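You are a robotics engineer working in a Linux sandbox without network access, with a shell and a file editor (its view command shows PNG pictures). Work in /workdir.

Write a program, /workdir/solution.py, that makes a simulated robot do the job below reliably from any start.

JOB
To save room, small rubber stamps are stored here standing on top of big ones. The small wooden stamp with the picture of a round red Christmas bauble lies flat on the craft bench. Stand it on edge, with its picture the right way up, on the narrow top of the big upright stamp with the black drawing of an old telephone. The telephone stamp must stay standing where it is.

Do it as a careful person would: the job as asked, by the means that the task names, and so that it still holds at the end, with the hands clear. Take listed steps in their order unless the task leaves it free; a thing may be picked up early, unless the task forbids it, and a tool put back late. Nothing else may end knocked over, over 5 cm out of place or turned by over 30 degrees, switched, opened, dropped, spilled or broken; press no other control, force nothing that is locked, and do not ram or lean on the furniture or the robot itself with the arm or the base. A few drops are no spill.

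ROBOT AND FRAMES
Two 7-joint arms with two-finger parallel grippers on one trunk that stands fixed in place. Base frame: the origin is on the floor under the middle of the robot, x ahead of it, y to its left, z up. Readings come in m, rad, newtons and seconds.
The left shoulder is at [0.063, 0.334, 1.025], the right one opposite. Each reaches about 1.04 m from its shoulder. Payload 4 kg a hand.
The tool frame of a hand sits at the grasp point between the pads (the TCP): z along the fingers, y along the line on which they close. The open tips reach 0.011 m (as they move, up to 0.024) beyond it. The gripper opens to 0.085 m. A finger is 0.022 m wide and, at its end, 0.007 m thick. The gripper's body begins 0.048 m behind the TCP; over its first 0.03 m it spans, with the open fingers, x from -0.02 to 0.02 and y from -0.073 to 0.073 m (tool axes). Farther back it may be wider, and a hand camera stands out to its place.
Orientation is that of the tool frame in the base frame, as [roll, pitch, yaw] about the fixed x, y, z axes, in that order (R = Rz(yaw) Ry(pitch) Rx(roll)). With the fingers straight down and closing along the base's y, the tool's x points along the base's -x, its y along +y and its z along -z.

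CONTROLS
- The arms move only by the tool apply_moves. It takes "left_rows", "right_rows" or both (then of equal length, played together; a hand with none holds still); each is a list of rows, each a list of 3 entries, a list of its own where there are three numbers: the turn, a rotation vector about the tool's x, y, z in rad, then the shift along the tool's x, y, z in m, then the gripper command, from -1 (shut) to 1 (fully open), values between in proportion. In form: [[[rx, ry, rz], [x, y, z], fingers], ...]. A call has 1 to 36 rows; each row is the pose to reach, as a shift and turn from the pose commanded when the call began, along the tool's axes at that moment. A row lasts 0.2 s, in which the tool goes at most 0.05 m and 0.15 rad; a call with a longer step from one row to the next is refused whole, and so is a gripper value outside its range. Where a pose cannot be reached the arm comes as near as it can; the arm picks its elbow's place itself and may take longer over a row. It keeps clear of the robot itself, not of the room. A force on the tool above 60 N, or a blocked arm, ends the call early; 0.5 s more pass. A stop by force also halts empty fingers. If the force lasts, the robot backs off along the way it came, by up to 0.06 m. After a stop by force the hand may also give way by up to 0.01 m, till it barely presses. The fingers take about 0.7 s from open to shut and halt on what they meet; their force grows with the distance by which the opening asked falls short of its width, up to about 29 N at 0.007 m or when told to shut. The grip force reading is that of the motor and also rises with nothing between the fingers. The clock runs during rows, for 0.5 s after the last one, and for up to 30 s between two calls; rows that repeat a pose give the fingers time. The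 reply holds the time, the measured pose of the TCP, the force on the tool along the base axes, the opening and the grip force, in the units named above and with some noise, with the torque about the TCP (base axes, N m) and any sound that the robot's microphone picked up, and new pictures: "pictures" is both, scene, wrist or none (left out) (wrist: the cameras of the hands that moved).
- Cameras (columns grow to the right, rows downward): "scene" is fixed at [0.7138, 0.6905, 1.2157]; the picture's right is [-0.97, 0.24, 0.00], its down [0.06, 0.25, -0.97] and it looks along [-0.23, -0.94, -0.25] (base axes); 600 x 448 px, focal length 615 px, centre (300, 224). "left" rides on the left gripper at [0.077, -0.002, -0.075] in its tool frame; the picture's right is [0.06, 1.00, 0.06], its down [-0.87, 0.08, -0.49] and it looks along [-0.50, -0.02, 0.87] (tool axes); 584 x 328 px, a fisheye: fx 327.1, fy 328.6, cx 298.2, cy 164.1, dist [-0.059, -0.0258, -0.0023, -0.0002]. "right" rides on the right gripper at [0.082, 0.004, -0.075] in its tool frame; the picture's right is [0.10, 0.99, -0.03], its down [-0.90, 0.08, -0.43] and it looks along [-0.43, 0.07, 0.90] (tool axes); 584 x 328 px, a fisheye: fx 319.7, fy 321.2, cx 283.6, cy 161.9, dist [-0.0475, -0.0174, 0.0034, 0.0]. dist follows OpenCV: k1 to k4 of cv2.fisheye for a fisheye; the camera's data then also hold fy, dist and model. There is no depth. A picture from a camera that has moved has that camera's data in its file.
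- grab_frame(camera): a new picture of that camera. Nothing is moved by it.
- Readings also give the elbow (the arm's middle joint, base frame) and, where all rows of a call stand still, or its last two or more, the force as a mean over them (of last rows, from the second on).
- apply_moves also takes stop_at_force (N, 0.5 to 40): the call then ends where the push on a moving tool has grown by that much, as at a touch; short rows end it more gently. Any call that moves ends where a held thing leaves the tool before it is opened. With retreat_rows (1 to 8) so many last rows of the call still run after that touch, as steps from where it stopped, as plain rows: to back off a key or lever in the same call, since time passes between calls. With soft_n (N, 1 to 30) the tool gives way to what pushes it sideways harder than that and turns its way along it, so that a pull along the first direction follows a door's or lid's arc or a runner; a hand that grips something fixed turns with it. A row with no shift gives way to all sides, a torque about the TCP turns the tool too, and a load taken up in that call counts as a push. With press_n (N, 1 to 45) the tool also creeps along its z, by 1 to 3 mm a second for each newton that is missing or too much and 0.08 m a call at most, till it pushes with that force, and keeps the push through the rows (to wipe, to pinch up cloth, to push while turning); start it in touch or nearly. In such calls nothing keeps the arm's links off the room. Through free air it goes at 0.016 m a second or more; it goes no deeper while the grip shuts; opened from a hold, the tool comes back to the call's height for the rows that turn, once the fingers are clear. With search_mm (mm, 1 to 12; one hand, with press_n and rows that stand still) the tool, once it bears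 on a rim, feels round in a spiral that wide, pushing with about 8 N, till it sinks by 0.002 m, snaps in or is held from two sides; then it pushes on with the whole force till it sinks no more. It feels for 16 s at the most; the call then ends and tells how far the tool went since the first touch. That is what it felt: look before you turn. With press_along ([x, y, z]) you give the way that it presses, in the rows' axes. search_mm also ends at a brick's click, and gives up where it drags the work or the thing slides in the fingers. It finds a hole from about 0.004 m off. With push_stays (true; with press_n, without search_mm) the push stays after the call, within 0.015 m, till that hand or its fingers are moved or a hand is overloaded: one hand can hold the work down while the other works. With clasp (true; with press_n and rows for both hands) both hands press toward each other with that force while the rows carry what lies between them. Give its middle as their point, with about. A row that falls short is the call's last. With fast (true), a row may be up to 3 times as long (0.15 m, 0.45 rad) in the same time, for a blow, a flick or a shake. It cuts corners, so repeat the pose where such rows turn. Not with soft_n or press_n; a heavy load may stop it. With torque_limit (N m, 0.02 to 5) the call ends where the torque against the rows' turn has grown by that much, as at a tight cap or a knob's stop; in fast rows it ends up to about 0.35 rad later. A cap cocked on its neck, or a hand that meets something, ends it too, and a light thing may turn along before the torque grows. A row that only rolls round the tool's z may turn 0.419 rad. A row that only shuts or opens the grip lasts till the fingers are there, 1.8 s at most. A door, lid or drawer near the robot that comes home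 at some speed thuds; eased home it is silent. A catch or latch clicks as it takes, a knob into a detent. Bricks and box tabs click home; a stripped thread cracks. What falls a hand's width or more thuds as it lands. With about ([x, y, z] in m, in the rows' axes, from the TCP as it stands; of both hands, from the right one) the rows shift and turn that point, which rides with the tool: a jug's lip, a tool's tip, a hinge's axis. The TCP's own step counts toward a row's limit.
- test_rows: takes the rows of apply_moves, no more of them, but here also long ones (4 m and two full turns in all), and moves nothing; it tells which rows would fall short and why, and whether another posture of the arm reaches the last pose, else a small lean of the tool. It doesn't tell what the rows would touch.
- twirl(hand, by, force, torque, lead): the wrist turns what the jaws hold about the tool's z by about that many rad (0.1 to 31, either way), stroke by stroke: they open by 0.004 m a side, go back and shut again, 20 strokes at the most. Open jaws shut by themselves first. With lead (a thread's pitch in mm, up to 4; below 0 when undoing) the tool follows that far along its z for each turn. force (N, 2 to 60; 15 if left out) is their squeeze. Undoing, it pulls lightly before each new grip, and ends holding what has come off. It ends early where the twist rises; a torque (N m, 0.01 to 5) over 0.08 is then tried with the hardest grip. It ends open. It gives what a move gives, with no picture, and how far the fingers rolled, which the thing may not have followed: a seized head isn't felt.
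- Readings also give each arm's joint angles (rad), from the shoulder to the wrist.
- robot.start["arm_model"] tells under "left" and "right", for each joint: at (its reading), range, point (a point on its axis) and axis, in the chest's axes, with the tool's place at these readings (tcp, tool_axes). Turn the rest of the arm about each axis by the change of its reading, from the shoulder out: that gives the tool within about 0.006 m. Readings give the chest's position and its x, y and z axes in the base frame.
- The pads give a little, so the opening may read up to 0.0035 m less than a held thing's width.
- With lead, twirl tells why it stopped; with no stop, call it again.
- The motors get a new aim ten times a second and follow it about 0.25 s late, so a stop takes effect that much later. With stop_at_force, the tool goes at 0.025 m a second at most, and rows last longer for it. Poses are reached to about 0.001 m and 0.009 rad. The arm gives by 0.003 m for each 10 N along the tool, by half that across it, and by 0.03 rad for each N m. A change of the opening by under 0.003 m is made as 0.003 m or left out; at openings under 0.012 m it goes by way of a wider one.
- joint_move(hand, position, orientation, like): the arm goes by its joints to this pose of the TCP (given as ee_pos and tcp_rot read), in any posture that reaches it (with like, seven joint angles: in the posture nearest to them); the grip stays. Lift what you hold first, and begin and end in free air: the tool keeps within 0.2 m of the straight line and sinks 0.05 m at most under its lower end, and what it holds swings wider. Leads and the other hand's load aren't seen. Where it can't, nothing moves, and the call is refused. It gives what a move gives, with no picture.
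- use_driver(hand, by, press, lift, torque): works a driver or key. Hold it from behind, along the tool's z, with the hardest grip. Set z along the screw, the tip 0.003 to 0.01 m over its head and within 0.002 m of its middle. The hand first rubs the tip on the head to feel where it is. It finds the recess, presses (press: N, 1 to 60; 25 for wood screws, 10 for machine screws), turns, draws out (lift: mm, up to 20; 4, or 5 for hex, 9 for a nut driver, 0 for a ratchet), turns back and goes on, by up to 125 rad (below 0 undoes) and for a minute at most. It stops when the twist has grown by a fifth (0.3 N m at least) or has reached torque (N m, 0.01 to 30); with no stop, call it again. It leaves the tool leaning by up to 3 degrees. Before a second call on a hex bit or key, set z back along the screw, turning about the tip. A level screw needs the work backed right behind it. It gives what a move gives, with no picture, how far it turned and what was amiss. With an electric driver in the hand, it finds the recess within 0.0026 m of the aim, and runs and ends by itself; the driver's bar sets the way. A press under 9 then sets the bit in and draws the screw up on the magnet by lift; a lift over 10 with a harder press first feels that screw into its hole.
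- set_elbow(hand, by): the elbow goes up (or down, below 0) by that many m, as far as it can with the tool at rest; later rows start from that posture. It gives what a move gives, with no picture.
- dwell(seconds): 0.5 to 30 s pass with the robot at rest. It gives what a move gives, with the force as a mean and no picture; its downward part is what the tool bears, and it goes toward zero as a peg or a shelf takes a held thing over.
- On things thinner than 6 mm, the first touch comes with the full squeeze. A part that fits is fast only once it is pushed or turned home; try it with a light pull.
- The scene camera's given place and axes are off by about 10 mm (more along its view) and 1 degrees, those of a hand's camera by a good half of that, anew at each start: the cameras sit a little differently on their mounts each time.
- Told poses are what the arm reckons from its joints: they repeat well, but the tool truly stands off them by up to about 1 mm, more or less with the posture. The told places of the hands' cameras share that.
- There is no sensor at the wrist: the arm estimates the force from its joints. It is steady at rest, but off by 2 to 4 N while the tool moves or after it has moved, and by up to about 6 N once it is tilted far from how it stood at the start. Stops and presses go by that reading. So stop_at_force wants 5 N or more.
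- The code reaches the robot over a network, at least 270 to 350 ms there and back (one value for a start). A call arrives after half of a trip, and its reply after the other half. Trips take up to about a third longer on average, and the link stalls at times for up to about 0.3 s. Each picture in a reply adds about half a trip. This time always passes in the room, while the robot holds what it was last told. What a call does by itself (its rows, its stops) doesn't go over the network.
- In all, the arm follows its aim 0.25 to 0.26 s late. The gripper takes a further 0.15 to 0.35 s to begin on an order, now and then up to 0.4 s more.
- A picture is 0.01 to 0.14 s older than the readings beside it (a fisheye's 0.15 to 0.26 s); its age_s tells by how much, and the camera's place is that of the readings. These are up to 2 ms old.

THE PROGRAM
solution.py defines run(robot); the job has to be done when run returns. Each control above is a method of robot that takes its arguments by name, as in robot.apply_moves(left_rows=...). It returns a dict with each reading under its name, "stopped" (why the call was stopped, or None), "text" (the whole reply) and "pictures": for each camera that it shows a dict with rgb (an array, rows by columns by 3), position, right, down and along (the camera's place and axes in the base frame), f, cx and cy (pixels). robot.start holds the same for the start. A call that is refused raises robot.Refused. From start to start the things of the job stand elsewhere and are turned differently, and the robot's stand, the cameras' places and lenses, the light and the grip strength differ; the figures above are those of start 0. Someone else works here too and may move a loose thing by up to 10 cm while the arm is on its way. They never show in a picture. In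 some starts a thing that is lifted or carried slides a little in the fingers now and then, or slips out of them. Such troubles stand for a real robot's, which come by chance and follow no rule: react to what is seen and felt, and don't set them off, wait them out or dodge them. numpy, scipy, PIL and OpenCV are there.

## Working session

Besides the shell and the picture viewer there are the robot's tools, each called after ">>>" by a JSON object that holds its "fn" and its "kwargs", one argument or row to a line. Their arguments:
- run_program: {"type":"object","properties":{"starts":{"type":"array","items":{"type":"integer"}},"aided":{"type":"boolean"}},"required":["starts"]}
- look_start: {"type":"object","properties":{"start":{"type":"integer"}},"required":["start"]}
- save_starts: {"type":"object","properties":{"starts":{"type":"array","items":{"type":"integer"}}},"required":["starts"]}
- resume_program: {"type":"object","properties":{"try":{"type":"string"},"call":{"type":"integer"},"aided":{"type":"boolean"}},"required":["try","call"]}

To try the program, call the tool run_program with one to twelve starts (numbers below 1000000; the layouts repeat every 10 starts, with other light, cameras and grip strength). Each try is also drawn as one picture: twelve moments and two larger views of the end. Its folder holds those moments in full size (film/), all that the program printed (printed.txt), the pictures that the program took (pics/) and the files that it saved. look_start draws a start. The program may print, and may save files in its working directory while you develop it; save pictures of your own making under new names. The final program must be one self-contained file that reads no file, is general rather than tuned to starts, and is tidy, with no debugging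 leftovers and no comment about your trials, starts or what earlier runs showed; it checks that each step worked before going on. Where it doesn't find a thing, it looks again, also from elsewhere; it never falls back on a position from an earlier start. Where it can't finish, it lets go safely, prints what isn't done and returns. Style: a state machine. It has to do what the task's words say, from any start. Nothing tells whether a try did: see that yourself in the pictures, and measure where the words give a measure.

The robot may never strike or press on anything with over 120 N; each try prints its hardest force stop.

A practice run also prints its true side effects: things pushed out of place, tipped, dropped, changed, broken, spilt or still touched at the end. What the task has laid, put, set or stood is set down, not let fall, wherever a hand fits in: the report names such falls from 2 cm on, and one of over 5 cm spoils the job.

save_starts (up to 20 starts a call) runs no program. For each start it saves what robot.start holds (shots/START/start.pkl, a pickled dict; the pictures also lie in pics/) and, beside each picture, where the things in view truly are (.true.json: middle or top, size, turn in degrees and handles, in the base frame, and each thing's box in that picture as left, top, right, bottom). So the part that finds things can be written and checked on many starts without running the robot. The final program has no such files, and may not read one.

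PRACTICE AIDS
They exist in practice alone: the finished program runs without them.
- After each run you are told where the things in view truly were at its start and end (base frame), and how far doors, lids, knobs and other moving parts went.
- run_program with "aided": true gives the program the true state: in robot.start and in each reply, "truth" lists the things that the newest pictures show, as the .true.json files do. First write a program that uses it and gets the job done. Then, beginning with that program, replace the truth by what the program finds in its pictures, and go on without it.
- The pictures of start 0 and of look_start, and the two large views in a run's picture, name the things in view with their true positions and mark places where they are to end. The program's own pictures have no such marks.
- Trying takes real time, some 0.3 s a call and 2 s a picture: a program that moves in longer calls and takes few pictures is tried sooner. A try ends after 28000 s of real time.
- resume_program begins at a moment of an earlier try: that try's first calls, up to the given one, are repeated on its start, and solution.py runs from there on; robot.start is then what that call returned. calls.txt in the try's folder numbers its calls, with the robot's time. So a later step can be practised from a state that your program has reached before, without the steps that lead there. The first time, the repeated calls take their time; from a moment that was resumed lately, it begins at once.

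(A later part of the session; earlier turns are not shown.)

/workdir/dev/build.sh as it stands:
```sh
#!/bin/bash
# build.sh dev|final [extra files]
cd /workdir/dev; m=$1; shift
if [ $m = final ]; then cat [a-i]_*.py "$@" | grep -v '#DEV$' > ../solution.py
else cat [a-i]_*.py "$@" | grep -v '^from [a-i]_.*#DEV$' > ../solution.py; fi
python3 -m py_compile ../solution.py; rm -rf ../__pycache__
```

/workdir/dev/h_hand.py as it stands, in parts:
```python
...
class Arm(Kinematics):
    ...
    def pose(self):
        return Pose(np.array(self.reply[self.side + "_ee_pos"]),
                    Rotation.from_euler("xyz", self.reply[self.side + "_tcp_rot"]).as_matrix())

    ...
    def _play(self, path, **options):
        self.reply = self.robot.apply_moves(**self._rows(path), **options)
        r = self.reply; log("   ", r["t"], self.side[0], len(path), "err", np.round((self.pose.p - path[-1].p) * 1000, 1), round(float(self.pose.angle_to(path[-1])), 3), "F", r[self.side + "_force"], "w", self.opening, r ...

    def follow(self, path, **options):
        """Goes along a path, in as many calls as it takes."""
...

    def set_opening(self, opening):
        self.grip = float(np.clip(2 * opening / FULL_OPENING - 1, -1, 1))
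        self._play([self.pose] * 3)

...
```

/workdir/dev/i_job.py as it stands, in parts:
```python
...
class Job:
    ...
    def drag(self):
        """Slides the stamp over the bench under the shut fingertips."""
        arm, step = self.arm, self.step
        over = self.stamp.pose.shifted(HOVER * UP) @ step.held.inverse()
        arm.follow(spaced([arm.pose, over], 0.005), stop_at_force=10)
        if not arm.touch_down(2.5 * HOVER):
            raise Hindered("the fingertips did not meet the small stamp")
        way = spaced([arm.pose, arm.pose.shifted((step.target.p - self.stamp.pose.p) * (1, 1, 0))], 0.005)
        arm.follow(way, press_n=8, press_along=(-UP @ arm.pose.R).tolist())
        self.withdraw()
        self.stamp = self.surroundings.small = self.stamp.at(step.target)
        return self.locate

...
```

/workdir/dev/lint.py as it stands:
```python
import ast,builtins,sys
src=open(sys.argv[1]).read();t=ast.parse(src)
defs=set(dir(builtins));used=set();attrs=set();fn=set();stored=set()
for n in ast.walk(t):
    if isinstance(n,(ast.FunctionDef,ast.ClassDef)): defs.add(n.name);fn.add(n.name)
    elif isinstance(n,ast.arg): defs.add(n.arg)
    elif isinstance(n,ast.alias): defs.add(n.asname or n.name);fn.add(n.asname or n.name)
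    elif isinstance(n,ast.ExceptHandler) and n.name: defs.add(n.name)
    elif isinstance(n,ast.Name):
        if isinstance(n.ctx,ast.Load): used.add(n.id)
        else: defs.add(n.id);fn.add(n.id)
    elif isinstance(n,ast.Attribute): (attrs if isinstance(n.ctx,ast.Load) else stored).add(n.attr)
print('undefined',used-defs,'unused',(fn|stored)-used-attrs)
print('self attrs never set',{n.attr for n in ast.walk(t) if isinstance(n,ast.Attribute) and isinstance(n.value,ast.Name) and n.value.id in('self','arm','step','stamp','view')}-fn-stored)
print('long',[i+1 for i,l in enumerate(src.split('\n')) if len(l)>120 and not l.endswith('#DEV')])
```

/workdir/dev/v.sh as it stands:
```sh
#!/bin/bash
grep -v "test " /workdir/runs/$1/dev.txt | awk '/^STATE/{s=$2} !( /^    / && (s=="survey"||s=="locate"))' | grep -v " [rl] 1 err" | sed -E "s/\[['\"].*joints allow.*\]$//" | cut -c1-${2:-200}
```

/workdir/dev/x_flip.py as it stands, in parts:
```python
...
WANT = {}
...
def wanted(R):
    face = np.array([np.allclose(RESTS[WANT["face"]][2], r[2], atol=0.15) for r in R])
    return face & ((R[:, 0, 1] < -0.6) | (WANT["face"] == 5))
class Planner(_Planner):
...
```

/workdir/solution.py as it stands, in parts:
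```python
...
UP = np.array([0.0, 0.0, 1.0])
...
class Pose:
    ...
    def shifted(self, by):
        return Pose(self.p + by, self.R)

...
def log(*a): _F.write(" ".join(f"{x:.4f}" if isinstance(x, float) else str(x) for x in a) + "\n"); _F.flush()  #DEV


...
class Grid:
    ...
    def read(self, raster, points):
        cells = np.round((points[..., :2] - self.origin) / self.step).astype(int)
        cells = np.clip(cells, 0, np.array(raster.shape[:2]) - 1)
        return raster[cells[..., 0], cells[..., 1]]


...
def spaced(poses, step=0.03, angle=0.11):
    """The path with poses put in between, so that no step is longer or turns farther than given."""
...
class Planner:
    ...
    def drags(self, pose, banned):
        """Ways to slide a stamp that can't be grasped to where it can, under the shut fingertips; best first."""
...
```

>>> {"fn": "run_program", "kwargs": {
  "starts": [40,41,42,45,47,48],
  "aided": true
}}

```text
start 40: the program ran to its end; ended at 307 s after 138 calls; force stops 0; side effects: none; picture: runs/017_start40/film.png
truly, at the start (base frame, m): bauble stamp middle [0.754, -0.077, 0.875], turned -80.0 degrees; telephone stamp middle [0.718, 0.132, 0.906], turned 31.0 degrees
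truly, at the end (base frame, m): bauble stamp middle [0.721, 0.128, 0.977], turned -149.0 degrees; telephone stamp middle [0.718, 0.132, 0.906], turned 31.0 degrees; greeting stamp middle [0.862, 0.171, 0.875], turned -115.0 degrees; leaf stamp middle [0.845, 0.311, 0.875], turned -123.0 degrees; lamp head middle [0.709, -0.739, 1.056], turned to 0.0 degrees (shut -80.0, open 20.0); ink pad middle [0.872, 0.03, 0.871], turned -108.0 degrees; star stamp middle [0.952, 0.22, 0.875], turned -57.0 degrees; stamp brush middle [0.818, 0.479, 0.88], turned -51.0 degrees; daisy stamp middle [0.965, 0.321, 0.875], turned -47.0 degrees; snowflake stamp middle [0.977, 0.117, 0.875], turned -94.0 degrees
truly, parts that move: lamp head turns from -80 (shut) to 20 (open) degrees: 0 at the start, 0 to 0 on the way, 0 at the end
Setback: the arm fell short
Setback: the arm fell short
Done: the bauble stamp stands upright on the telephone stamp.

start 41: the program ran to its end; ended at 352 s after 142 calls; force stops 0; side effects: none; picture: runs/017_start41/film.png
truly, at the start (base frame, m): bauble stamp middle [0.705, -0.175, 0.862], turned -78.0 degrees; telephone stamp middle [0.687, 0.124, 0.893], turned -26.0 degrees
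truly, at the end (base frame, m): bauble stamp middle [0.687, 0.124, 0.964], turned -25.0 degrees; telephone stamp middle [0.687, 0.124, 0.893], turned -26.0 degrees; greeting stamp middle [0.864, 0.061, 0.862], turned -66.0 degrees; leaf stamp middle [0.881, 0.178, 0.862], turned -126.0 degrees; ink pad middle [0.865, -0.122, 0.858], turned -114.0 degrees; lamp head middle [0.557, -0.83, 1.044], turned to 0.0 degrees (shut -80.0, open 20.0); star stamp middle [0.975, 0.076, 0.862], turned -80.0 degrees; snowflake stamp middle [0.97, -0.039, 0.862], turned -39.0 degrees; small card middle [0.817, -0.47, 0.851], turned -150.0 degrees
truly, parts that move: lamp head turns from -80 (shut) to 20 (open) degrees: 0 at the start, 0 to 0 on the way, 0 at the end
Setback: the arm can't follow the planned way
Setback: the arm fell short
Done: the bauble stamp stands upright on the telephone stamp.

start 42: the program ran to its end; ended at 237 s after 108 calls; force stops 0; side effects: none; picture: runs/017_start42/film.png
truly, at the start (base frame, m): bauble stamp middle [0.797, -0.199, 0.873], turned -94.0 degrees; telephone stamp middle [0.745, 0.109, 0.904], turned -180.0 degrees
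truly, at the end (base frame, m): bauble stamp middle [0.744, 0.115, 0.975], turned -1.0 degrees; telephone stamp middle [0.745, 0.109, 0.904], turned -180.0 degrees; ink pad middle [0.899, -0.097, 0.869], turned -54.0 degrees; greeting stamp middle [0.938, 0.025, 0.873], turned -124.0 degrees; leaf stamp middle [0.938, 0.162, 0.873], turned -29.0 degrees; snowflake stamp middle [1.037, -0.048, 0.873], turned -122.0 degrees; star stamp middle [1.041, 0.051, 0.873], turned -100.0 degrees; blank card middle [0.866, -0.315, 0.862], turned -136.0 degrees; ink pad lid middle [1.026, -0.166, 0.867], turned -114.0 degrees; daisy stamp middle [1.061, 0.157, 0.873], turned -68.0 degrees
Setback: the arm fell short
Done: the bauble stamp stands upright on the telephone stamp.

start 45: the program ran to its end; ended at 269 s after 114 calls; force stops 0; side effects: none; picture: runs/017_start45/film.png
truly, at the start (base frame, m): bauble stamp middle [0.825, -0.123, 0.868], turned -77.0 degrees; telephone stamp middle [0.774, 0.151, 0.899], turned -8.0 degrees
truly, at the end (base frame, m): bauble stamp middle [0.775, 0.151, 0.97], turned -8.0 degrees; telephone stamp middle [0.774, 0.151, 0.899], turned -8.0 degrees; ink pad middle [0.892, -0.028, 0.864], turned -128.0 degrees; greeting stamp middle [0.931, 0.147, 0.868], turned -115.0 degrees; blank card middle [0.955, -0.208, 0.857], turned -89.0 degrees; ink pad lid middle [1.049, -0.054, 0.863], turned -93.0 degrees; snowflake stamp middle [1.053, 0.078, 0.868], turned -72.0 degrees; leaf stamp middle [0.912, 0.27, 0.868], turned -50.0 degrees; star stamp middle [1.037, 0.161, 0.868], turned -134.0 degrees; daisy stamp middle [1.035, 0.28, 0.868], turned -77.0 degrees; let it snow stamp middle [1.158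, 0.057, 0.872], turned -88.0 degrees
Setback: the arm fell short
Setback: the arm fell short
Done: the bauble stamp stands upright on the telephone stamp.

start 47: the program ran to its end; ended at 321 s after 138 calls; force stops 0; side effects: none; picture: runs/017_start47/film.png
truly, at the start (base frame, m): bauble stamp middle [0.814, -0.038, 0.882], turned -77.0 degrees; telephone stamp middle [0.785, 0.161, 0.912], turned 79.0 degrees
truly, at the end (base frame, m): bauble stamp middle [0.792, 0.16, 0.983], turned -101.0 degrees; telephone stamp middle [0.785, 0.161, 0.912], turned 79.0 degrees; greeting stamp middle [0.911, 0.221, 0.882], turned -119.0 degrees; ink pad middle [0.906, 0.077, 0.878], turned -72.0 degrees; leaf stamp middle [0.899, 0.336, 0.882], turned -122.0 degrees; lamp head middle [0.774, -0.712, 1.063], turned to 0.0 degrees (shut -80.0, open 20.0); star stamp middle [1.013, 0.258, 0.882], turned -138.0 degrees; snowflake stamp middle [1.031, 0.142, 0.882], turned -69.0 degrees; daisy stamp middle [0.999, 0.352, 0.882], turned -76.0 degrees; stamp brush middle [0.889, 0.498, 0.887], turned -88.0 degrees
truly, parts that move: lamp head turns from -80 (shut) to 20 (open) degrees: 0 at the start, 0 to 0 on the way, 0 at the end
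Setback: the arm fell short
Done: the bauble stamp stands upright on the telephone stamp.

start 48: the program ran to its end; ended at 245 s after 109 calls; force stops 0; side effects: none; picture: runs/017_start48/film.png
truly, at the start (base frame, m): bauble stamp middle [0.802, -0.168, 0.863], turned -110.0 degrees; telephone stamp middle [0.714, 0.05, 0.894], turned 81.0 degrees
truly, at the end (base frame, m): bauble stamp middle [0.722, 0.05, 0.965], turned -99.0 degrees; telephone stamp middle [0.714, 0.05, 0.894], turned 81.0 degrees; greeting stamp middle [0.929, 0.072, 0.863], turned -106.0 degrees; ink pad middle [0.899, -0.063, 0.859], turned -119.0 degrees; leaf stamp middle [0.907, 0.215, 0.863], turned -134.0 degrees
Setback: the arm fell short
Setback: the arm fell short
Done: the bauble stamp stands upright on the telephone stamp.
```

```bash
cd /workdir/dev; for k in 40 41 42 45 47 48; do echo == $k; ./v.sh 017_start$k 150 | awk '/^  plan/{p=$0} /^DRAG/{on=1;n=0;print p} on&&!/^STATE|glimpse/{n++; if(n!=2&&n<6||/located/)print substr($0,1,n==3?70:150)} /located/{on=0}'; done
```

```text
== 40
  plan right -22 2.6498 False [ 0.739  -0.1026  0.878 ] [ 0.539   0.1962 -0.8192] [ 0.539   0.1962 -0.8192]
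DRAG from [ 0.7545 -0.0769  0.878 ] to [ 0.739  -0.1026  0.878 ] up [-0. -1. -0.] y [-0.  0. -1.]
    80.1000 r 30 err [-0.3 -0.4  8.5] 0.0000 F [-0.7, -0.4, 0.2] w 0.0
    82.1000 r 6 err [ 1.9  0.6 -0.2] 0.0140 F [1.8, 1.1, 6.5] w 0.0000  
    84.3000 r 7 err [-0.4 -0.  -7.7] 0.0120 F [0.8, 1.0, -0.6] w 0.0000  
  located [11] bau [ 0.7334 -0.1039  0.876 ] yaw -80.3 tilt 90.0 w 52.1 score 0.92 | ERR [-0.6  0.1  1. ] true -80.0 90
  plan left -99 1.2186 False [ 0.6886 -0.1508  0.8777] [ 0.2868 -0.4967 -0.8192] [ 0.2868 -0.4967 -0.8192]
DRAG from [ 0.6882 -0.1198  0.8776] to [ 0.6886 -0.1508  0.8777] up [ 0. -1.  0.] y [ 0.  0. -1.]
    223.7000 l 30 err [0.1 0.4 8.1] 0.0080 F [-1.0, 1.2, 1.5] w 0.0000
    225.9000 l 7 err [ 1.2  1.2 -0.1] 0.0100 F [-2.9, 3.2, 9.0] w 0.0000  
    228.1000 l 7 err [-0.8 -1.1 -8.1] 0.0090 F [-2.0, -0.2, -0.7] w 0.0000  
  located [30] bau [ 0.6858 -0.1476  0.8742] yaw -0.0 tilt 90.0 w 52.0 score 0.86 | ERR [-1.2  0.4 -0.8] true 0.0 90
== 41
  plan right -148 2.1323 False [ 0.6056 -0.2584  0.8642] [ 0.2588 -0.     -0.9659] [ 0.2588 -0.     -0.9659]
DRAG from [ 0.7064 -0.1739  0.8647] to [ 0.6056 -0.2584  0.8642] up [ 0. -1. -0.] y [-0. -0. -1.]
    95.2000 r 30 err [-0.5  0.1  8.7] 0.0000 F [0.8, -0.3, 0.3] w 0.00
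    101.4000 r 27 err [ 2.1  0.7 -0.3] 0.0110 F [3.2, 2.4, 8.2] w 0.0000  
    103.7000 r 7 err [-1.4 -0.3 -4.7] 0.0090 F [1.8, 0.5, -0.9] w 0.0000  
  located [11] bau [ 0.6033 -0.2595  0.8611] yaw -78.3 tilt 90.0 w 52.3 score 0.90 | ERR [ 0.3 -0.5 -0.9] true -78.0 90
  plan left -155 1.2528 False [ 0.6013 -0.17    0.8663] [ 0.5649  0.0996 -0.8192] [ 0.5649  0.0996 -0.8192]
DRAG from [ 0.6286 -0.1795  0.8656] to [ 0.6013 -0.17    0.8663] up [ 0. -1. -0.] y [ 0. -0. -1.]
    269.5000 l 30 err [ 0.  -0.4  8.9] 0.0020 F [3.6, 0.7, 0.2] w 0.00
    271.5000 l 6 err [ 1.2 -1.6 -0.1] 0.0100 F [4.1, -1.3, 8.1] w 0.0000  
    273.8000 l 7 err [-0.8  0.8 -7.7] 0.0100 F [2.0, -0.6, -2.0] w 0.0000  
  located [30] bau [ 0.5976 -0.1712  0.8635] yaw 30.3 tilt 90.0 w 52.1 score 0.87 | ERR [ 0.6 -0.2  1.5] true 30.0 90
== 42
  plan right -278 2.9570 False [ 0.7862 -0.2266  0.874 ] [ 0.539  -0.1962 -0.8192] [ 0.539  -0.1962 -0.8192]
DRAG from [ 0.796  -0.1985  0.8736] to [ 0.7862 -0.2266  0.874 ] up [ 0. -1. -0.] y [-0. -0. -1.]
    86.9000 r 30 err [-0.1 -0.3 10.5] 0.0040 F [0.2, 1.9, 0.9] w 0.000
    88.9000 r 6 err [2.7 0.3 0. ] 0.0150 F [3.6, 1.1, 6.4] w 0.0000  
    91.1000 r 7 err [-1.9 -0.3 -7.7] 0.0140 F [-0.8, -0.1, -2.2] w 0.0000  
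  located [11] bau [ 0.7822 -0.2256  0.8716] yaw -94.5 tilt 90.0 w 52.3 score 0.92 | ERR [-0.8  0.4 -1.4] true -95.0 90
  plan right -85 1.5773 False [ 0.6952 -0.1799  0.875 ] [-0.0449  0.2549 -0.9659] [-0.0449  0.2549 -0.9659]
DRAG from [ 0.69   -0.2095  0.8749] to [ 0.6952 -0.1799  0.875 ] up [ 0. -1.  0.] y [-0.  0. -1.]
    168.7000 r 30 err [0.3 0.7 9.2] 0.0020 F [-1.0, 0.6, 0.5] w 0.0000
    170.9000 r 7 err [-0.3  1.2 -0.3] 0.0060 F [0.2, -1.5, 7.9] w 0.0000  
    173.1000 r 7 err [-0.  -0.9 -5.8] 0.0040 F [0.8, -0.3, -1.7] w 0.0000  
  located [22] bau [ 0.6947 -0.1797  0.8712] yaw 15.3 tilt 90.0 w 52.0 score 0.94 | ERR [-0.3  0.3 -1.8] true 15.0 90
== 45
  plan right -171 3.1852 False [ 0.6964 -0.1234  0.8663] [ 0.4967  0.2868 -0.8192] [ 0.4967  0.2868 -0.8192]
DRAG from [ 0.8255 -0.1225  0.8695] to [ 0.6964 -0.1234  0.8663] up [-0. -1. -0.] y [-0. -0. -1.]
    84.6000 r 30 err [-0.1  0.   8.5] 0.0020 F [-0.8, 0.3, -2.2] w 0.0
    90.6000 r 26 err [ 5.2  1.2 -0.1] 0.0260 F [5.1, 0.0, 8.5] w 0.0000  
    92.9000 r 7 err [-4.   0.2 -8.2] 0.0200 F [0.2, 1.2, -2.1] w 0.0000  
  located [11] bau [ 0.6907 -0.1252  0.8666] yaw -77.3 tilt 90.0 w 53.3 score 0.87 | ERR [-0.3  0.8 -1.4] true -77.0 90
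  plan right -179 1.5673 False [ 0.7537 -0.0611  0.8696] [ 0.4394  0.3687 -0.8192] [ 0.4394  0.3687 -0.8192]
DRAG from [ 0.7486 -0.091   0.8708] to [ 0.7537 -0.0611  0.8696] up [ 0. -1.  0.] y [-0. -0. -1.]
    192.0000 r 30 err [ 0.1 -0.3  8.4] 0.0000 F [-0.1, -0.6, -1.3] w 0
    194.2000 r 7 err [ 1.4 -2.2 -0.2] 0.0120 F [-4.0, -3.7, 10.3] w 0.0000  
    196.4000 r 7 err [ -0.8   2.9 -11.3] 0.0110 F [-0.2, -0.6, -2.6] w 0.0000  
  located [22] bau [ 0.7487 -0.0636  0.867 ] yaw 135.2 tilt 90.0 w 52.1 score 0.93 | ERR [-0.3  0.4 -1. ] true 135.0 90
== 47
  plan right -46 2.8411 False [ 0.8139 -0.0082  0.8835] [ 0.3687  0.4394 -0.8192] [ 0.3687  0.4394 -0.8192]
DRAG from [ 0.8138 -0.0383  0.8825] to [ 0.8139 -0.0082  0.8835] up [-0. -1. -0.] y [-0.  0. -1.]
    81.4000 r 30 err [-0.2  0.   9.6] 0.0000 F [-0.8, -3.0, 2.3] w 0.0
    83.6000 r 7 err [ 0.5 -0.1  0. ] 0.0100 F [-3.2, -5.1, 8.8] w 0.0000  
    85.9000 r 7 err [ 0.3  0.  -7.3] 0.0060 F [0.6, -0.9, 1.1] w 0.0000  
  located [11] bau [ 0.8103 -0.0108  0.8809] yaw -77.1 tilt 90.0 w 52.5 score 0.87 | ERR [-0.7  0.2 -1.1] true -77.0 90
  plan left -246 1.2407 False [ 0.6896 -0.0586  0.8835] [ 0.2868 -0.4967 -0.8192] [ 0.2868 -0.4967 -0.8192]
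DRAG from [ 0.6893 -0.0286  0.8847] to [ 0.6896 -0.0586  0.8835] up [ 0. -1.  0.] y [ 0.  0. -1.]
    236.9000 l 30 err [-0.3  0.8  7.3] 0.0000 F [-1.3, -0.1, 3.6] w 0.
    238.9000 l 6 err [ 0.6 -1.3  0.2] 0.0070 F [-1.1, 2.2, 8.5] w 0.0000  
    241.2000 l 7 err [-0.5  0.3 -4.9] 0.0070 F [-0.3, 0.0, 0.5] w 0.0000  
  located [30] bau [ 0.6879 -0.0556  0.8809] yaw -0.9 tilt 90.0 w 52.0 score 0.84 | ERR [-0.1  0.4 -1.1] true -1.0 90
== 48
  plan right -187 2.3413 False [ 0.7958 -0.1388  0.8663] [ 0.3687  0.4394 -0.8192] [ 0.3687  0.4394 -0.8192]
DRAG from [ 0.8016 -0.1679  0.8646] to [ 0.7958 -0.1388  0.8663] up [-0. -1. -0.] y [-0.  0. -1.]
    81.0000 r 30 err [-0.3  0.  10.5] 0.0000 F [-1.8, 0.9, 0.7] w 0.00
    83.0000 r 6 err [ 1.9  1.5 -0.1] 0.0120 F [-1.8, 0.3, 8.6] w 0.0000  
    85.2000 r 7 err [-0.4 -1.  -7.3] 0.0120 F [-1.8, 1.5, -1.2] w 0.0000  
  located [11] bau [ 0.7925 -0.1432  0.8626] yaw -109.4 tilt 90.0 w 52.3 score 0.92 | ERR [-0.5 -0.2 -0.4] true -109.0 90
  plan right -179 1.2186 False [ 0.7859 -0.1197  0.8663] [ 0.4394  0.3687 -0.8192] [ 0.4394  0.3687 -0.8192]
DRAG from [ 0.7805 -0.1489  0.8654] to [ 0.7859 -0.1197  0.8663] up [ 0. -1.  0.] y [-0. -0. -1.]
    171.6000 r 30 err [ 0.  -0.2  8.6] 0.0070 F [-1.1, 0.9, -0.3] w 0.
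    173.6000 r 6 err [ 1.6 -0.   0.1] 0.0090 F [-2.3, 0.2, 8.1] w 0.0000  
    175.8000 r 7 err [-1.1 -0.3 -7.9] 0.0110 F [-0.6, 1.2, -1.0] w 0.0000  
  located [22] bau [ 0.7826 -0.1238  0.8635] yaw 150.7 tilt 90.0 w 52.0 score 0.93 | ERR [-0.4 -0.8  0.5] true 151.0 90
```

```bash
cd /workdir/dev; python3 - <<'E'
def sub(f,a,b):
    s=open(f).read(); assert s.count(a)==1,(f,a,s.count(a)); open(f,'w').write(s.replace(a,b))
sub('h_hand.py','''    def set_opening(self''','''    def slide(self, shift):
        """Moves level while pressing down lightly, then eases off."""
        way = spaced([self.pose, self.pose.shifted(shift * (1, 1, 0))], 0.005)[1:]
        self._play(way, press_n=8, press_along=(-UP @ self.pose.R).tolist())
        self._play([self.pose.shifted(0.015 * UP)])

    def set_opening(self''')
sub('i_job.py','''        way = spaced([arm.pose, arm.pose.shifted((step.target.p - self.stamp.pose.p) * (1, 1, 0))], 0.005)
        arm.follow(way, press_n=8, press_along=(-UP @ arm.pose.R).tolist())
''','''        arm.slide(step.target.p - self.stamp.pose.p)
''')
E
cat > x_drag2.py <<'E'

_P2 = Planner
TURN = [0]
class Planner(_P2):
    def transfers(self, pose, on_top, banned):
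        if WANT or TURN[0] or next(self.drags(pose, banned), None) is None:
            yield from super().transfers(pose, on_top, banned)
_J2 = Job
class Job(_J2):
    def drag(self):
        TURN[0] = 1; log("DRAG from", self.stamp.pose.p, "to", self.step.target.p, "up", self.stamp.pose.R[2].round(1), "y", self.stamp.pose.R[:, 1].round(1))
        return super().drag()
E
sed -i 's/R\[:, 0, 1\] < -0.6/R[:, 0, 1] < 0.5/' x_flip.py; ./build.sh dev x_flip.py x_drag2.py; python3 lint.py ../solution.py
```

```text
undefined set() unused {'_', '__matmul__', '_fit_held'}
self attrs never set set()
long [1798]
```

>>> {"fn": "run_program", "kwargs": {
  "starts": [21,23,24,26,27],
  "aided": true
}}

```text
start 21: the program ran to its end; ended at 359 s after 167 calls; force stops 0; side effects: none; picture: runs/018_start21/film.png
truly, at the start (base frame, m): bauble stamp middle [0.705, -0.174, 0.862], turned -78.0 degrees; telephone stamp middle [0.687, 0.124, 0.893], turned -26.0 degrees
truly, at the end (base frame, m): bauble stamp middle [0.688, 0.124, 0.964], turned -25.0 degrees; telephone stamp middle [0.687, 0.124, 0.893], turned -26.0 degrees; ink pad middle [0.865, -0.122, 0.858], turned -114.0 degrees; greeting stamp middle [0.864, 0.061, 0.862], turned -66.0 degrees; blank card middle [0.802, -0.3, 0.851], turned -90.0 degrees; snowflake stamp middle [0.97, -0.039, 0.862], turned -39.0 degrees; ink pad lid middle [0.956, -0.173, 0.857], turned -109.0 degrees; leaf stamp middle [0.881, 0.178, 0.862], turned -125.0 degrees; star stamp middle [0.975, 0.077, 0.862], turned -80.0 degrees; daisy stamp middle [0.976, 0.162, 0.862], turned -51.0 degrees; let it snow stamp middle [1.077, -0.071, 0.866], turned -98.0 degrees
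Setback: the arm can't follow the planned way
Done: the bauble stamp stands upright on the telephone stamp.

start 23: the program ran to its end; ended at 356 s after 166 calls; force stops 0; side effects: none; picture: runs/018_start23/film.png
truly, at the start (base frame, m): bauble stamp middle [0.809, -0.065, 0.866], turned -96.0 degrees; telephone stamp middle [0.711, 0.159, 0.897], turned -45.0 degrees
truly, at the end (base frame, m): bauble stamp middle [0.709, 0.158, 0.968], turned -45.0 degrees; telephone stamp middle [0.711, 0.159, 0.897], turned -45.0 degrees; ink pad middle [0.928, -0.014, 0.862], turned -61.0 degrees; blank card middle [0.917, -0.168, 0.855], turned -51.0 degrees; small card middle [0.945, -0.31, 0.855], turned -90.0 degrees; greeting stamp middle [0.931, 0.209, 0.866], turned -91.0 degrees; ink pad lid middle [1.053, -0.013, 0.861], turned -64.0 degrees
Done: the bauble stamp stands upright on the telephone stamp.

start 24: the program ran to its end; ended at 331 s after 143 calls; force stops 0; side effects: none; picture: runs/018_start24/film.png
truly, at the start (base frame, m): bauble stamp middle [0.823, -0.082, 0.873], turned -103.0 degrees; telephone stamp middle [0.726, 0.212, 0.904], turned 167.0 degrees
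truly, at the end (base frame, m): bauble stamp middle [0.727, 0.217, 0.975], turned -13.0 degrees; telephone stamp middle [0.726, 0.212, 0.904], turned 167.0 degrees; ink pad middle [0.934, -0.046, 0.869], turned -107.0 degrees; blank card middle [0.912, -0.217, 0.862], turned -76.0 degrees; greeting stamp middle [0.924, 0.162, 0.873], turned -135.0 degrees; ink pad lid middle [1.048, -0.05, 0.867], turned -91.0 degrees
Done: the bauble stamp stands upright on the telephone stamp.

start 26: the program ran to its end; ended at 412 s after 187 calls; force stops 0; side effects: none; picture: runs/018_start26/film.png
truly, at the start (base frame, m): bauble stamp middle [0.726, -0.206, 0.878], turned -110.0 degrees; telephone stamp middle [0.639, 0.079, 0.909], turned -50.0 degrees
truly, at the end (base frame, m): bauble stamp middle [0.639, 0.08, 0.98], turned -50.0 degrees; telephone stamp middle [0.639, 0.079, 0.909], turned -50.0 degrees; ink pad middle [0.831, -0.161, 0.874], turned -102.0 degrees; greeting stamp middle [0.869, 0.043, 0.878], turned -105.0 degrees; snowflake stamp middle [0.97, -0.038, 0.878], turned -106.0 degrees; leaf stamp middle [0.874, 0.172, 0.878], turned -89.0 degrees; ink pad lid middle [0.964, -0.187, 0.873], turned -85.0 degrees; star stamp middle [0.968, 0.049, 0.878], turned -63.0 degrees; blank card middle [0.87, -0.304, 0.867], turned -95.0 degrees; daisy stamp middle [0.975, 0.155, 0.878], turned -82.0 degrees
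Done: the bauble stamp stands upright on the telephone stamp.

start 27: the program ran to its end; ended at 470 s after 232 calls; force stops 0; side effects: none; picture: runs/018_start27/film.png
truly, at the start (base frame, m): bauble stamp middle [0.814, -0.038, 0.882], turned -77.0 degrees; telephone stamp middle [0.785, 0.161, 0.912], turned 79.0 degrees
truly, at the end (base frame, m): bauble stamp middle [0.791, 0.16, 0.983], turned -102.0 degrees; telephone stamp middle [0.785, 0.161, 0.912], turned 79.0 degrees; ink pad middle [0.906, 0.077, 0.878], turned -72.0 degrees; greeting stamp middle [0.911, 0.221, 0.882], turned -119.0 degrees; lamp head middle [0.774, -0.712, 1.063], turned to 0.0 degrees (shut -80.0, open 20.0); blank card middle [0.905, -0.158, 0.871], turned -67.0 degrees; leaf stamp middle [0.899, 0.336, 0.882], turned -122.0 degrees; snowflake stamp middle [1.031, 0.142, 0.882], turned -69.0 degrees; ink pad lid middle [1.04, 0.023, 0.876], turned -92.0 degrees; star stamp middle [1.013, 0.258, 0.882], turned -138.0 degrees
truly, parts that move: lamp head turns from -80 (shut) to 20 (open) degrees: 0 at the start, 0 to 0 on the way, 0 at the end
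Setback: stopped in row 11 (left hand): the held thing left the tool; the commanded pose is now the measured one
Done: the bauble stamp stands upright on the telephone stamp.
```

```bash
cd /workdir/dev; for k in 21 23 24 26 27; do echo == $k; ./v.sh 018_start$k 150 | awk '/^DRAG/{on=1;n=0} on&&!/^STATE|glimpse/{n++; if(n==1||n==4||n==5||/located/)print substr($0,1,130)} /located/{on=0}'; done; grep -B6 "can't follow" ../runs/018_start21/dev.txt | cut -c1-330; grep -A1 -B3 "can't follow" ../runs/017_start41/dev.txt | cut -c1-330
```

```text
== 21
DRAG from [ 0.6906 -0.0593  0.8757] to [ 0.7201 -0.0645  0.8757] up [ 1. -0. -0.] y [ 0.  1. -0.]
    198.7000 r 6 err [-0.8  0.9 -0.1] 0.0070 F [-3.8, 0.5, 7.7] w 0.0000  
    202.0000 r 7 err [-0.1 -0.2 -0. ] 0.0010 F [2.1, 0.6, -3.1] w 0.0000  
  located [29] bau [ 0.7188 -0.0612  0.8752] yaw 126.7 tilt 90.0 w 52.0 score 0.88 | ERR [ 0.8 -0.2 -0.8] true 90.0 90
== 23
DRAG from [ 0.7801 -0.0305  0.8798] to [ 0.7506 -0.0253  0.8798] up [-1. -0. -0.] y [ 0.3  1.  -0. ]
    192.4000 r 6 err [1.2 1.1 0.1] 0.0120 F [-0.4, -1.1, 8.1] w 0.0000  
    195.8000 r 7 err [-0.3 -0.2 -0. ] 0.0020 F [-3.7, 1.2, -0.1] w 0.0000  
  located [29] bau [ 0.7491 -0.0224  0.88  ] yaw -162.8 tilt 90.0 w 52.0 score 0.92 | ERR [-0.9 -1.4 -0. ] true -106.0 90
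== 24
DRAG from [ 0.78   -0.0586  0.889 ] to [ 0.7519 -0.0483  0.889 ] up [-0. -0. -1.] y [ 0.2  1.  -0. ]
    154.7000 r 6 err [ 3.3  0.2 -0.2] 0.0150 F [4.2, 1.1, 6.6] w 0.0000  
    157.9000 r 7 err [ 0.5 -0.4  0.7] 0.0000 F [0.6, 1.4, -0.7] w 0.0000  
  located [21] bau [ 0.7508 -0.0453  0.8892] yaw 165.8 tilt 180.0 w 52.1 score 0.76 | ERR [-0.2  1.7  0.2] true 165.0 180
== 26
DRAG from [ 0.721  -0.1191  0.8927] to [ 0.695  -0.1041  0.8927] up [-1. -0. -0.] y [ 0.  1. -0.]
    207.6000 r 6 err [1.  0.7 0. ] 0.0070 F [2.4, 1.6, 8.0] w 0.0000  
    210.8000 r 7 err [0.4 1.  0.6] 0.0020 F [0.7, 2.6, 0.4] w 0.0000  
  located [29] bau [ 0.6951 -0.1017  0.8933] yaw -157.7 tilt 90.0 w 52.1 score 0.88 | ERR [0.1 0.3 1.3] true -91.0 90
== 27
DRAG from [ 0.7802 -0.0604  0.8956] to [ 0.7802 -0.0304  0.8956] up [-1. -0. -0.] y [ 0.3  1.  -0. ]
    185.2000 r 6 err [-0.2  0.4 -4.6] 0.0030 F [0.1, -1.2, 1.2] w 0.0000  
    188.4000 r 7 err [ 0.3 -0.5  1.2] 0.0000 F [1.0, 0.9, 0.4] w 0.0000  
  located [29] bau [ 0.7727 -0.0558  0.8819] yaw -104.8 tilt 90.0 w 52.0 score 0.94 | ERR [-0.3  0.2 -0.1] true -105.0 90
  located [7] bau [ 0.7054 -0.175   0.8616] yaw -77.7 tilt 90.0 w 52.5 score 0.94 | ERR [ 0.4 -1.  -0.4] true -78.0 90
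STATE plan right cpu 12.1
  plan right 149 1.7876 False [ 0.69  -0.06   0.877] [-0.1631  0.7485 -0.6428] [-0.      0.6428 -0.766 ]
STATE approach right cpu 14.2
    66.0000 r 3 err [0. 0. 0.] 0.0000 F [-0.6, -3.5, -1.5] w 0.0792  ["right joints allow a turn about the tool's z of: [2.269, -5.061]"]
    NO POSTURE
SETBACK the arm can't follow the planned way [ 0.6367 -0.1009  0.9921]
STATE approach right cpu 19.7
    137.1000 r 3 err [0.  0.1 0. ] 0.0000 F [2.5, 1.7, -1.3] w 0.0747  ["right joints allow a turn about the tool's z of: [2.793, -4.538]"]
    NO POSTURE
SETBACK the arm can't follow the planned way [ 0.5044 -0.2713  0.9903]
STATE plan right cpu 19.8
```

```bash
cd /workdir/dev; ./build.sh dev; python3 lint.py ../solution.py
```

```text
undefined set() unused {'_', '__matmul__'}
self attrs never set set()
long []
```

>>> {"fn": "run_program", "kwargs": {
  "starts": [1000,2111,3222,4333,5444,6555,7666,8777,9888,10999,20005,30007]
}}

```text
start 1000: the program ran to its end; ended at 229 s after 101 calls; force stops 0; side effects: none; picture: runs/019_start1000/film.png
truly, at the start (base frame, m): bauble stamp middle [0.754, -0.077, 0.875], turned -80.0 degrees; telephone stamp middle [0.718, 0.132, 0.906], turned 31.0 degrees
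truly, at the end (base frame, m): bauble stamp middle [0.721, 0.127, 0.977], turned -150.0 degrees; telephone stamp middle [0.718, 0.132, 0.906], turned 31.0 degrees; leaf stamp middle [0.845, 0.311, 0.875], turned -123.0 degrees; greeting stamp middle [0.862, 0.171, 0.875], turned -115.0 degrees; lamp head middle [0.709, -0.739, 1.056], turned to 0.0 degrees (shut -80.0, open 20.0); stamp brush middle [0.818, 0.479, 0.88], turned -51.0 degrees; star stamp middle [0.952, 0.22, 0.875], turned -57.0 degrees; ink pad middle [0.872, 0.03, 0.871], turned -108.0 degrees; daisy stamp middle [0.965, 0.321, 0.875], turned -47.0 degrees; snowflake stamp middle [0.977, 0.117, 0.875], turned -94.0 degrees; button stamp middle [0.974, 0.455, 0.879], turned 11.0 degrees
truly, parts that move: lamp head turns from -80 (shut) to 20 (open) degrees: 0 at the start, 0 to 0 on the way, 0 at the end
Done: the bauble stamp stands upright on the telephone stamp.

start 2111: the program ran to its end; ended at 171 s after 75 calls; force stops 0; side effects: none; picture: runs/019_start2111/film.png
truly, at the start (base frame, m): bauble stamp middle [0.705, -0.175, 0.862], turned -78.0 degrees; telephone stamp middle [0.687, 0.124, 0.893], turned -26.0 degrees
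truly, at the end (base frame, m): bauble stamp middle [0.687, 0.125, 0.964], turned -25.0 degrees; telephone stamp middle [0.687, 0.124, 0.893], turned -26.0 degrees; greeting stamp middle [0.864, 0.061, 0.862], turned -66.0 degrees; ink pad middle [0.865, -0.122, 0.858], turned -114.0 degrees; leaf stamp middle [0.881, 0.178, 0.862], turned -126.0 degrees; snowflake stamp middle [0.97, -0.039, 0.862], turned -39.0 degrees; star stamp middle [0.975, 0.076, 0.862], turned -80.0 degrees; blank card middle [0.802, -0.3, 0.851], turned -90.0 degrees; ink pad lid middle [0.955, -0.173, 0.857], turned -109.0 degrees; daisy stamp middle [0.976, 0.162, 0.862], turned -51.0 degrees
Done: the bauble stamp stands upright on the telephone stamp.

start 3222: the program ran to its end; ended at 156 s after 74 calls; force stops 0; side effects: none; picture: runs/019_start3222/film.png
truly, at the start (base frame, m): bauble stamp middle [0.797, -0.199, 0.873], turned -94.0 degrees; telephone stamp middle [0.745, 0.109, 0.904], turned -180.0 degrees
truly, at the end (base frame, m): bauble stamp middle [0.744, 0.114, 0.975], turned 0.0 degrees; telephone stamp middle [0.745, 0.109, 0.904], turned -180.0 degrees; ink pad middle [0.899, -0.097, 0.869], turned -54.0 degrees; greeting stamp middle [0.938, 0.025, 0.873], turned -124.0 degrees; leaf stamp middle [0.938, 0.162, 0.873], turned -29.0 degrees; snowflake stamp middle [1.037, -0.048, 0.873], turned -122.0 degrees; star stamp middle [1.041, 0.051, 0.873], turned -100.0 degrees; blank card middle [0.866, -0.315, 0.862], turned -136.0 degrees; daisy stamp middle [1.061, 0.157, 0.873], turned -68.0 degrees
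Done: the bauble stamp stands upright on the telephone stamp.

start 4333: the program ran to its end; ended at 267 s after 120 calls; force stops 0; side effects: none; picture: runs/019_start4333/film.png
truly, at the start (base frame, m): bauble stamp middle [0.809, -0.065, 0.866], turned -96.0 degrees; telephone stamp middle [0.711, 0.159, 0.897], turned -45.0 degrees
truly, at the end (base frame, m): bauble stamp middle [0.711, 0.16, 0.968], turned -45.0 degrees; telephone stamp middle [0.711, 0.159, 0.897], turned -45.0 degrees; lamp head middle [0.8, -0.725, 1.048], turned to 0.0 degrees (shut -80.0, open 20.0); ink pad middle [0.928, -0.014, 0.862], turned -61.0 degrees; greeting stamp middle [0.931, 0.21, 0.866], turned -91.0 degrees; leaf stamp middle [0.896, 0.343, 0.866], turned -91.0 degrees
truly, parts that move: lamp head turns from -80 (shut) to 20 (open) degrees: 0 at the start, 0 to 0 on the way, 0 at the end
Done: the bauble stamp stands upright on the telephone stamp.

start 5444: the program ran to its end; ended at 179 s after 83 calls; force stops 0; side effects: none; picture: runs/019_start5444/film.png
truly, at the start (base frame, m): bauble stamp middle [0.823, -0.082, 0.873], turned -103.0 degrees; telephone stamp middle [0.726, 0.212, 0.904], turned 167.0 degrees
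truly, at the end (base frame, m): bauble stamp middle [0.727, 0.216, 0.975], turned -14.0 degrees; telephone stamp middle [0.726, 0.212, 0.904], turned 167.0 degrees; greeting stamp middle [0.924, 0.162, 0.873], turned -135.0 degrees; ink pad middle [0.934, -0.046, 0.869], turned -107.0 degrees; blank card middle [0.912, -0.217, 0.862], turned -76.0 degrees; snowflake stamp middle [1.051, 0.081, 0.873], turned -112.0 degrees; leaf stamp middle [0.927, 0.317, 0.873], turned -73.0 degrees; ink pad lid middle [1.048, -0.05, 0.867], turned -91.0 degrees; star stamp middle [1.03, 0.198, 0.873], turned -159.0 degrees
Setback: the arm fell short
Done: the bauble stamp stands upright on the telephone stamp.

start 6555: the program ran to its end; ended at 164 s after 75 calls; force stops 0; side effects: none; picture: runs/019_start6555/film.png
truly, at the start (base frame, m): bauble stamp middle [0.825, -0.123, 0.868], turned -77.0 degrees; telephone stamp middle [0.775, 0.151, 0.899], turned -8.0 degrees
truly, at the end (base frame, m): bauble stamp middle [0.775, 0.151, 0.97], turned -8.0 degrees; telephone stamp middle [0.775, 0.151, 0.899], turned -8.0 degrees; ink pad middle [0.892, -0.029, 0.864], turned -128.0 degrees; greeting stamp middle [0.931, 0.147, 0.868], turned -115.0 degrees; ink pad lid middle [1.049, -0.054, 0.863], turned -94.0 degrees; blank card middle [0.955, -0.209, 0.857], turned -90.0 degrees; snowflake stamp middle [1.053, 0.077, 0.868], turned -72.0 degrees; leaf stamp middle [0.912, 0.27, 0.868], turned -50.0 degrees; star stamp middle [1.037, 0.161, 0.868], turned -134.0 degrees; daisy stamp middle [1.035, 0.28, 0.868], turned -77.0 degrees; let it snow stamp middle [1.158, 0.056, 0.872], turned -88.0 degrees; small card middle [0.95, -0.343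, 0.857], turned -127.0 degrees
Done: the bauble stamp stands upright on the telephone stamp.

start 7666: the program ran to its end; ended at 177 s after 76 calls; force stops 0; side effects: none; picture: runs/019_start7666/film.png
truly, at the start (base frame, m): bauble stamp middle [0.726, -0.206, 0.878], turned -110.0 degrees; telephone stamp middle [0.639, 0.079, 0.909], turned -50.0 degrees
truly, at the end (base frame, m): bauble stamp middle [0.639, 0.078, 0.98], turned -50.0 degrees; telephone stamp middle [0.639, 0.079, 0.909], turned -50.0 degrees; greeting stamp middle [0.869, 0.043, 0.878], turned -105.0 degrees; ink pad middle [0.831, -0.161, 0.874], turned -102.0 degrees; leaf stamp middle [0.874, 0.172, 0.878], turned -89.0 degrees
Done: the bauble stamp stands upright on the telephone stamp.

start 8777: the program ran to its end; ended at 351 s after 162 calls; force stops 0; side effects: none; picture: runs/019_start8777/film.png
truly, at the start (base frame, m): bauble stamp middle [0.814, -0.038, 0.882], turned -77.0 degrees; telephone stamp middle [0.785, 0.161, 0.912], turned 79.0 degrees
truly, at the end (base frame, m): bauble stamp middle [0.791, 0.16, 0.983], turned -101.0 degrees; telephone stamp middle [0.785, 0.161, 0.912], turned 79.0 degrees; greeting stamp middle [0.911, 0.221, 0.882], turned -119.0 degrees; ink pad middle [0.906, 0.077, 0.878], turned -72.0 degrees; leaf stamp middle [0.899, 0.336, 0.882], turned -122.0 degrees; lamp head middle [0.774, -0.712, 1.063], turned to 0.0 degrees (shut -80.0, open 20.0); star stamp middle [1.013, 0.258, 0.882], turned -138.0 degrees; snowflake stamp middle [1.031, 0.142, 0.882], turned -69.0 degrees; daisy stamp middle [0.999, 0.352, 0.882], turned -76.0 degrees; stamp brush middle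 [0.889, 0.498, 0.887], turned -88.0 degrees
truly, parts that move: lamp head turns from -80 (shut) to 20 (open) degrees: 0 at the start, 0 to 0 on the way, 0 at the end
Setback: stopped in row 4 (left hand): the held thing left the tool; the commanded pose is now the measured one
Setback: stopped in row 5 (left hand): the held thing left the tool; the commanded pose is now the measured one
Done: the bauble stamp stands upright on the telephone stamp.

start 9888: the program ran to its end; ended at 166 s after 74 calls; force stops 0; side effects: none; picture: runs/019_start9888/film.png
truly, at the start (base frame, m): bauble stamp middle [0.802, -0.168, 0.863], turned -110.0 degrees; telephone stamp middle [0.714, 0.05, 0.894], turned 81.0 degrees
truly, at the end (base frame, m): bauble stamp middle [0.72, 0.05, 0.965], turned -99.0 degrees; telephone stamp middle [0.714, 0.05, 0.894], turned 81.0 degrees; greeting stamp middle [0.929, 0.072, 0.863], turned -106.0 degrees; ink pad middle [0.899, -0.063, 0.859], turned -119.0 degrees; leaf stamp middle [0.907, 0.215, 0.863], turned -134.0 degrees
Done: the bauble stamp stands upright on the telephone stamp.

start 10999: the program ran to its end; ended at 235 s after 102 calls; force stops 0; side effects: none; picture: runs/019_start10999/film.png
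truly, at the start (base frame, m): bauble stamp middle [0.787, -0.221, 0.863], turned -103.0 degrees; telephone stamp middle [0.798, 0.022, 0.894], turned 34.0 degrees
truly, at the end (base frame, m): bauble stamp middle [0.802, 0.018, 0.965], turned -146.0 degrees; telephone stamp middle [0.798, 0.022, 0.894], turned 34.0 degrees; leaf stamp middle [0.927, 0.165, 0.863], turned -72.0 degrees; greeting stamp middle [0.933, 0.015, 0.863], turned -136.0 degrees; stamp brush middle [0.951, 0.34, 0.868], turned -67.0 degrees; star stamp middle [1.03, 0.048, 0.863], turned -111.0 degrees; daisy stamp middle [1.044, 0.141, 0.863], turned -89.0 degrees; ink pad middle [0.931, -0.138, 0.859], turned -110.0 degrees; snowflake stamp middle [1.043, -0.041, 0.863], turned -86.0 degrees; button stamp middle [1.083, 0.286, 0.867], turned 5.0 degrees
Done: the bauble stamp stands upright on the telephone stamp.

start 20005: the program ran to its end; ended at 186 s after 84 calls; force stops 0; side effects: none; picture: runs/019_start20005/film.png
truly, at the start (base frame, m): bauble stamp middle [0.825, -0.123, 0.868], turned -77.0 degrees; telephone stamp middle [0.774, 0.151, 0.899], turned -8.0 degrees
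truly, at the end (base frame, m): bauble stamp middle [0.775, 0.151, 0.97], turned -8.0 degrees; telephone stamp middle [0.774, 0.151, 0.899], turned -8.0 degrees; ink pad middle [0.892, -0.028, 0.864], turned -128.0 degrees; greeting stamp middle [0.931, 0.147, 0.868], turned -115.0 degrees; blank card middle [0.955, -0.208, 0.857], turned -89.0 degrees; ink pad lid middle [1.049, -0.054, 0.863], turned -93.0 degrees; snowflake stamp middle [1.053, 0.078, 0.868], turned -72.0 degrees; leaf stamp middle [0.912, 0.27, 0.868], turned -50.0 degrees; star stamp middle [1.037, 0.161, 0.868], turned -134.0 degrees; small card middle [0.95, -0.342, 0.857], turned -127.0 degrees
Setback: the arm fell short
Done: the bauble stamp stands upright on the telephone stamp.

start 30007: the program ran to its end; ended at 207 s after 100 calls; force stops 0; side effects: none; picture: runs/019_start30007/film.png
truly, at the start (base frame, m): bauble stamp middle [0.814, -0.038, 0.882], turned -77.0 degrees; telephone stamp middle [0.785, 0.161, 0.912], turned 79.0 degrees
truly, at the end (base frame, m): bauble stamp middle [0.792, 0.16, 0.983], turned -101.0 degrees; telephone stamp middle [0.785, 0.161, 0.912], turned 79.0 degrees; greeting stamp middle [0.911, 0.221, 0.882], turned -119.0 degrees; ink pad middle [0.906, 0.077, 0.878], turned -72.0 degrees; leaf stamp middle [0.899, 0.336, 0.882], turned -122.0 degrees; lamp head middle [0.774, -0.712, 1.063], turned to 0.0 degrees (shut -80.0, open 20.0); star stamp middle [1.013, 0.258, 0.882], turned -138.0 degrees; snowflake stamp middle [1.031, 0.142, 0.882], turned -69.0 degrees; daisy stamp middle [0.999, 0.352, 0.882], turned -76.0 degrees; stamp brush middle [0.889, 0.498, 0.887], turned -88.0 degrees
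truly, parts that move: lamp head turns from -80 (shut) to 20 (open) degrees: 0 at the start, 0 to 0 on the way, 0 at the end
Done: the bauble stamp stands upright on the telephone stamp.
```

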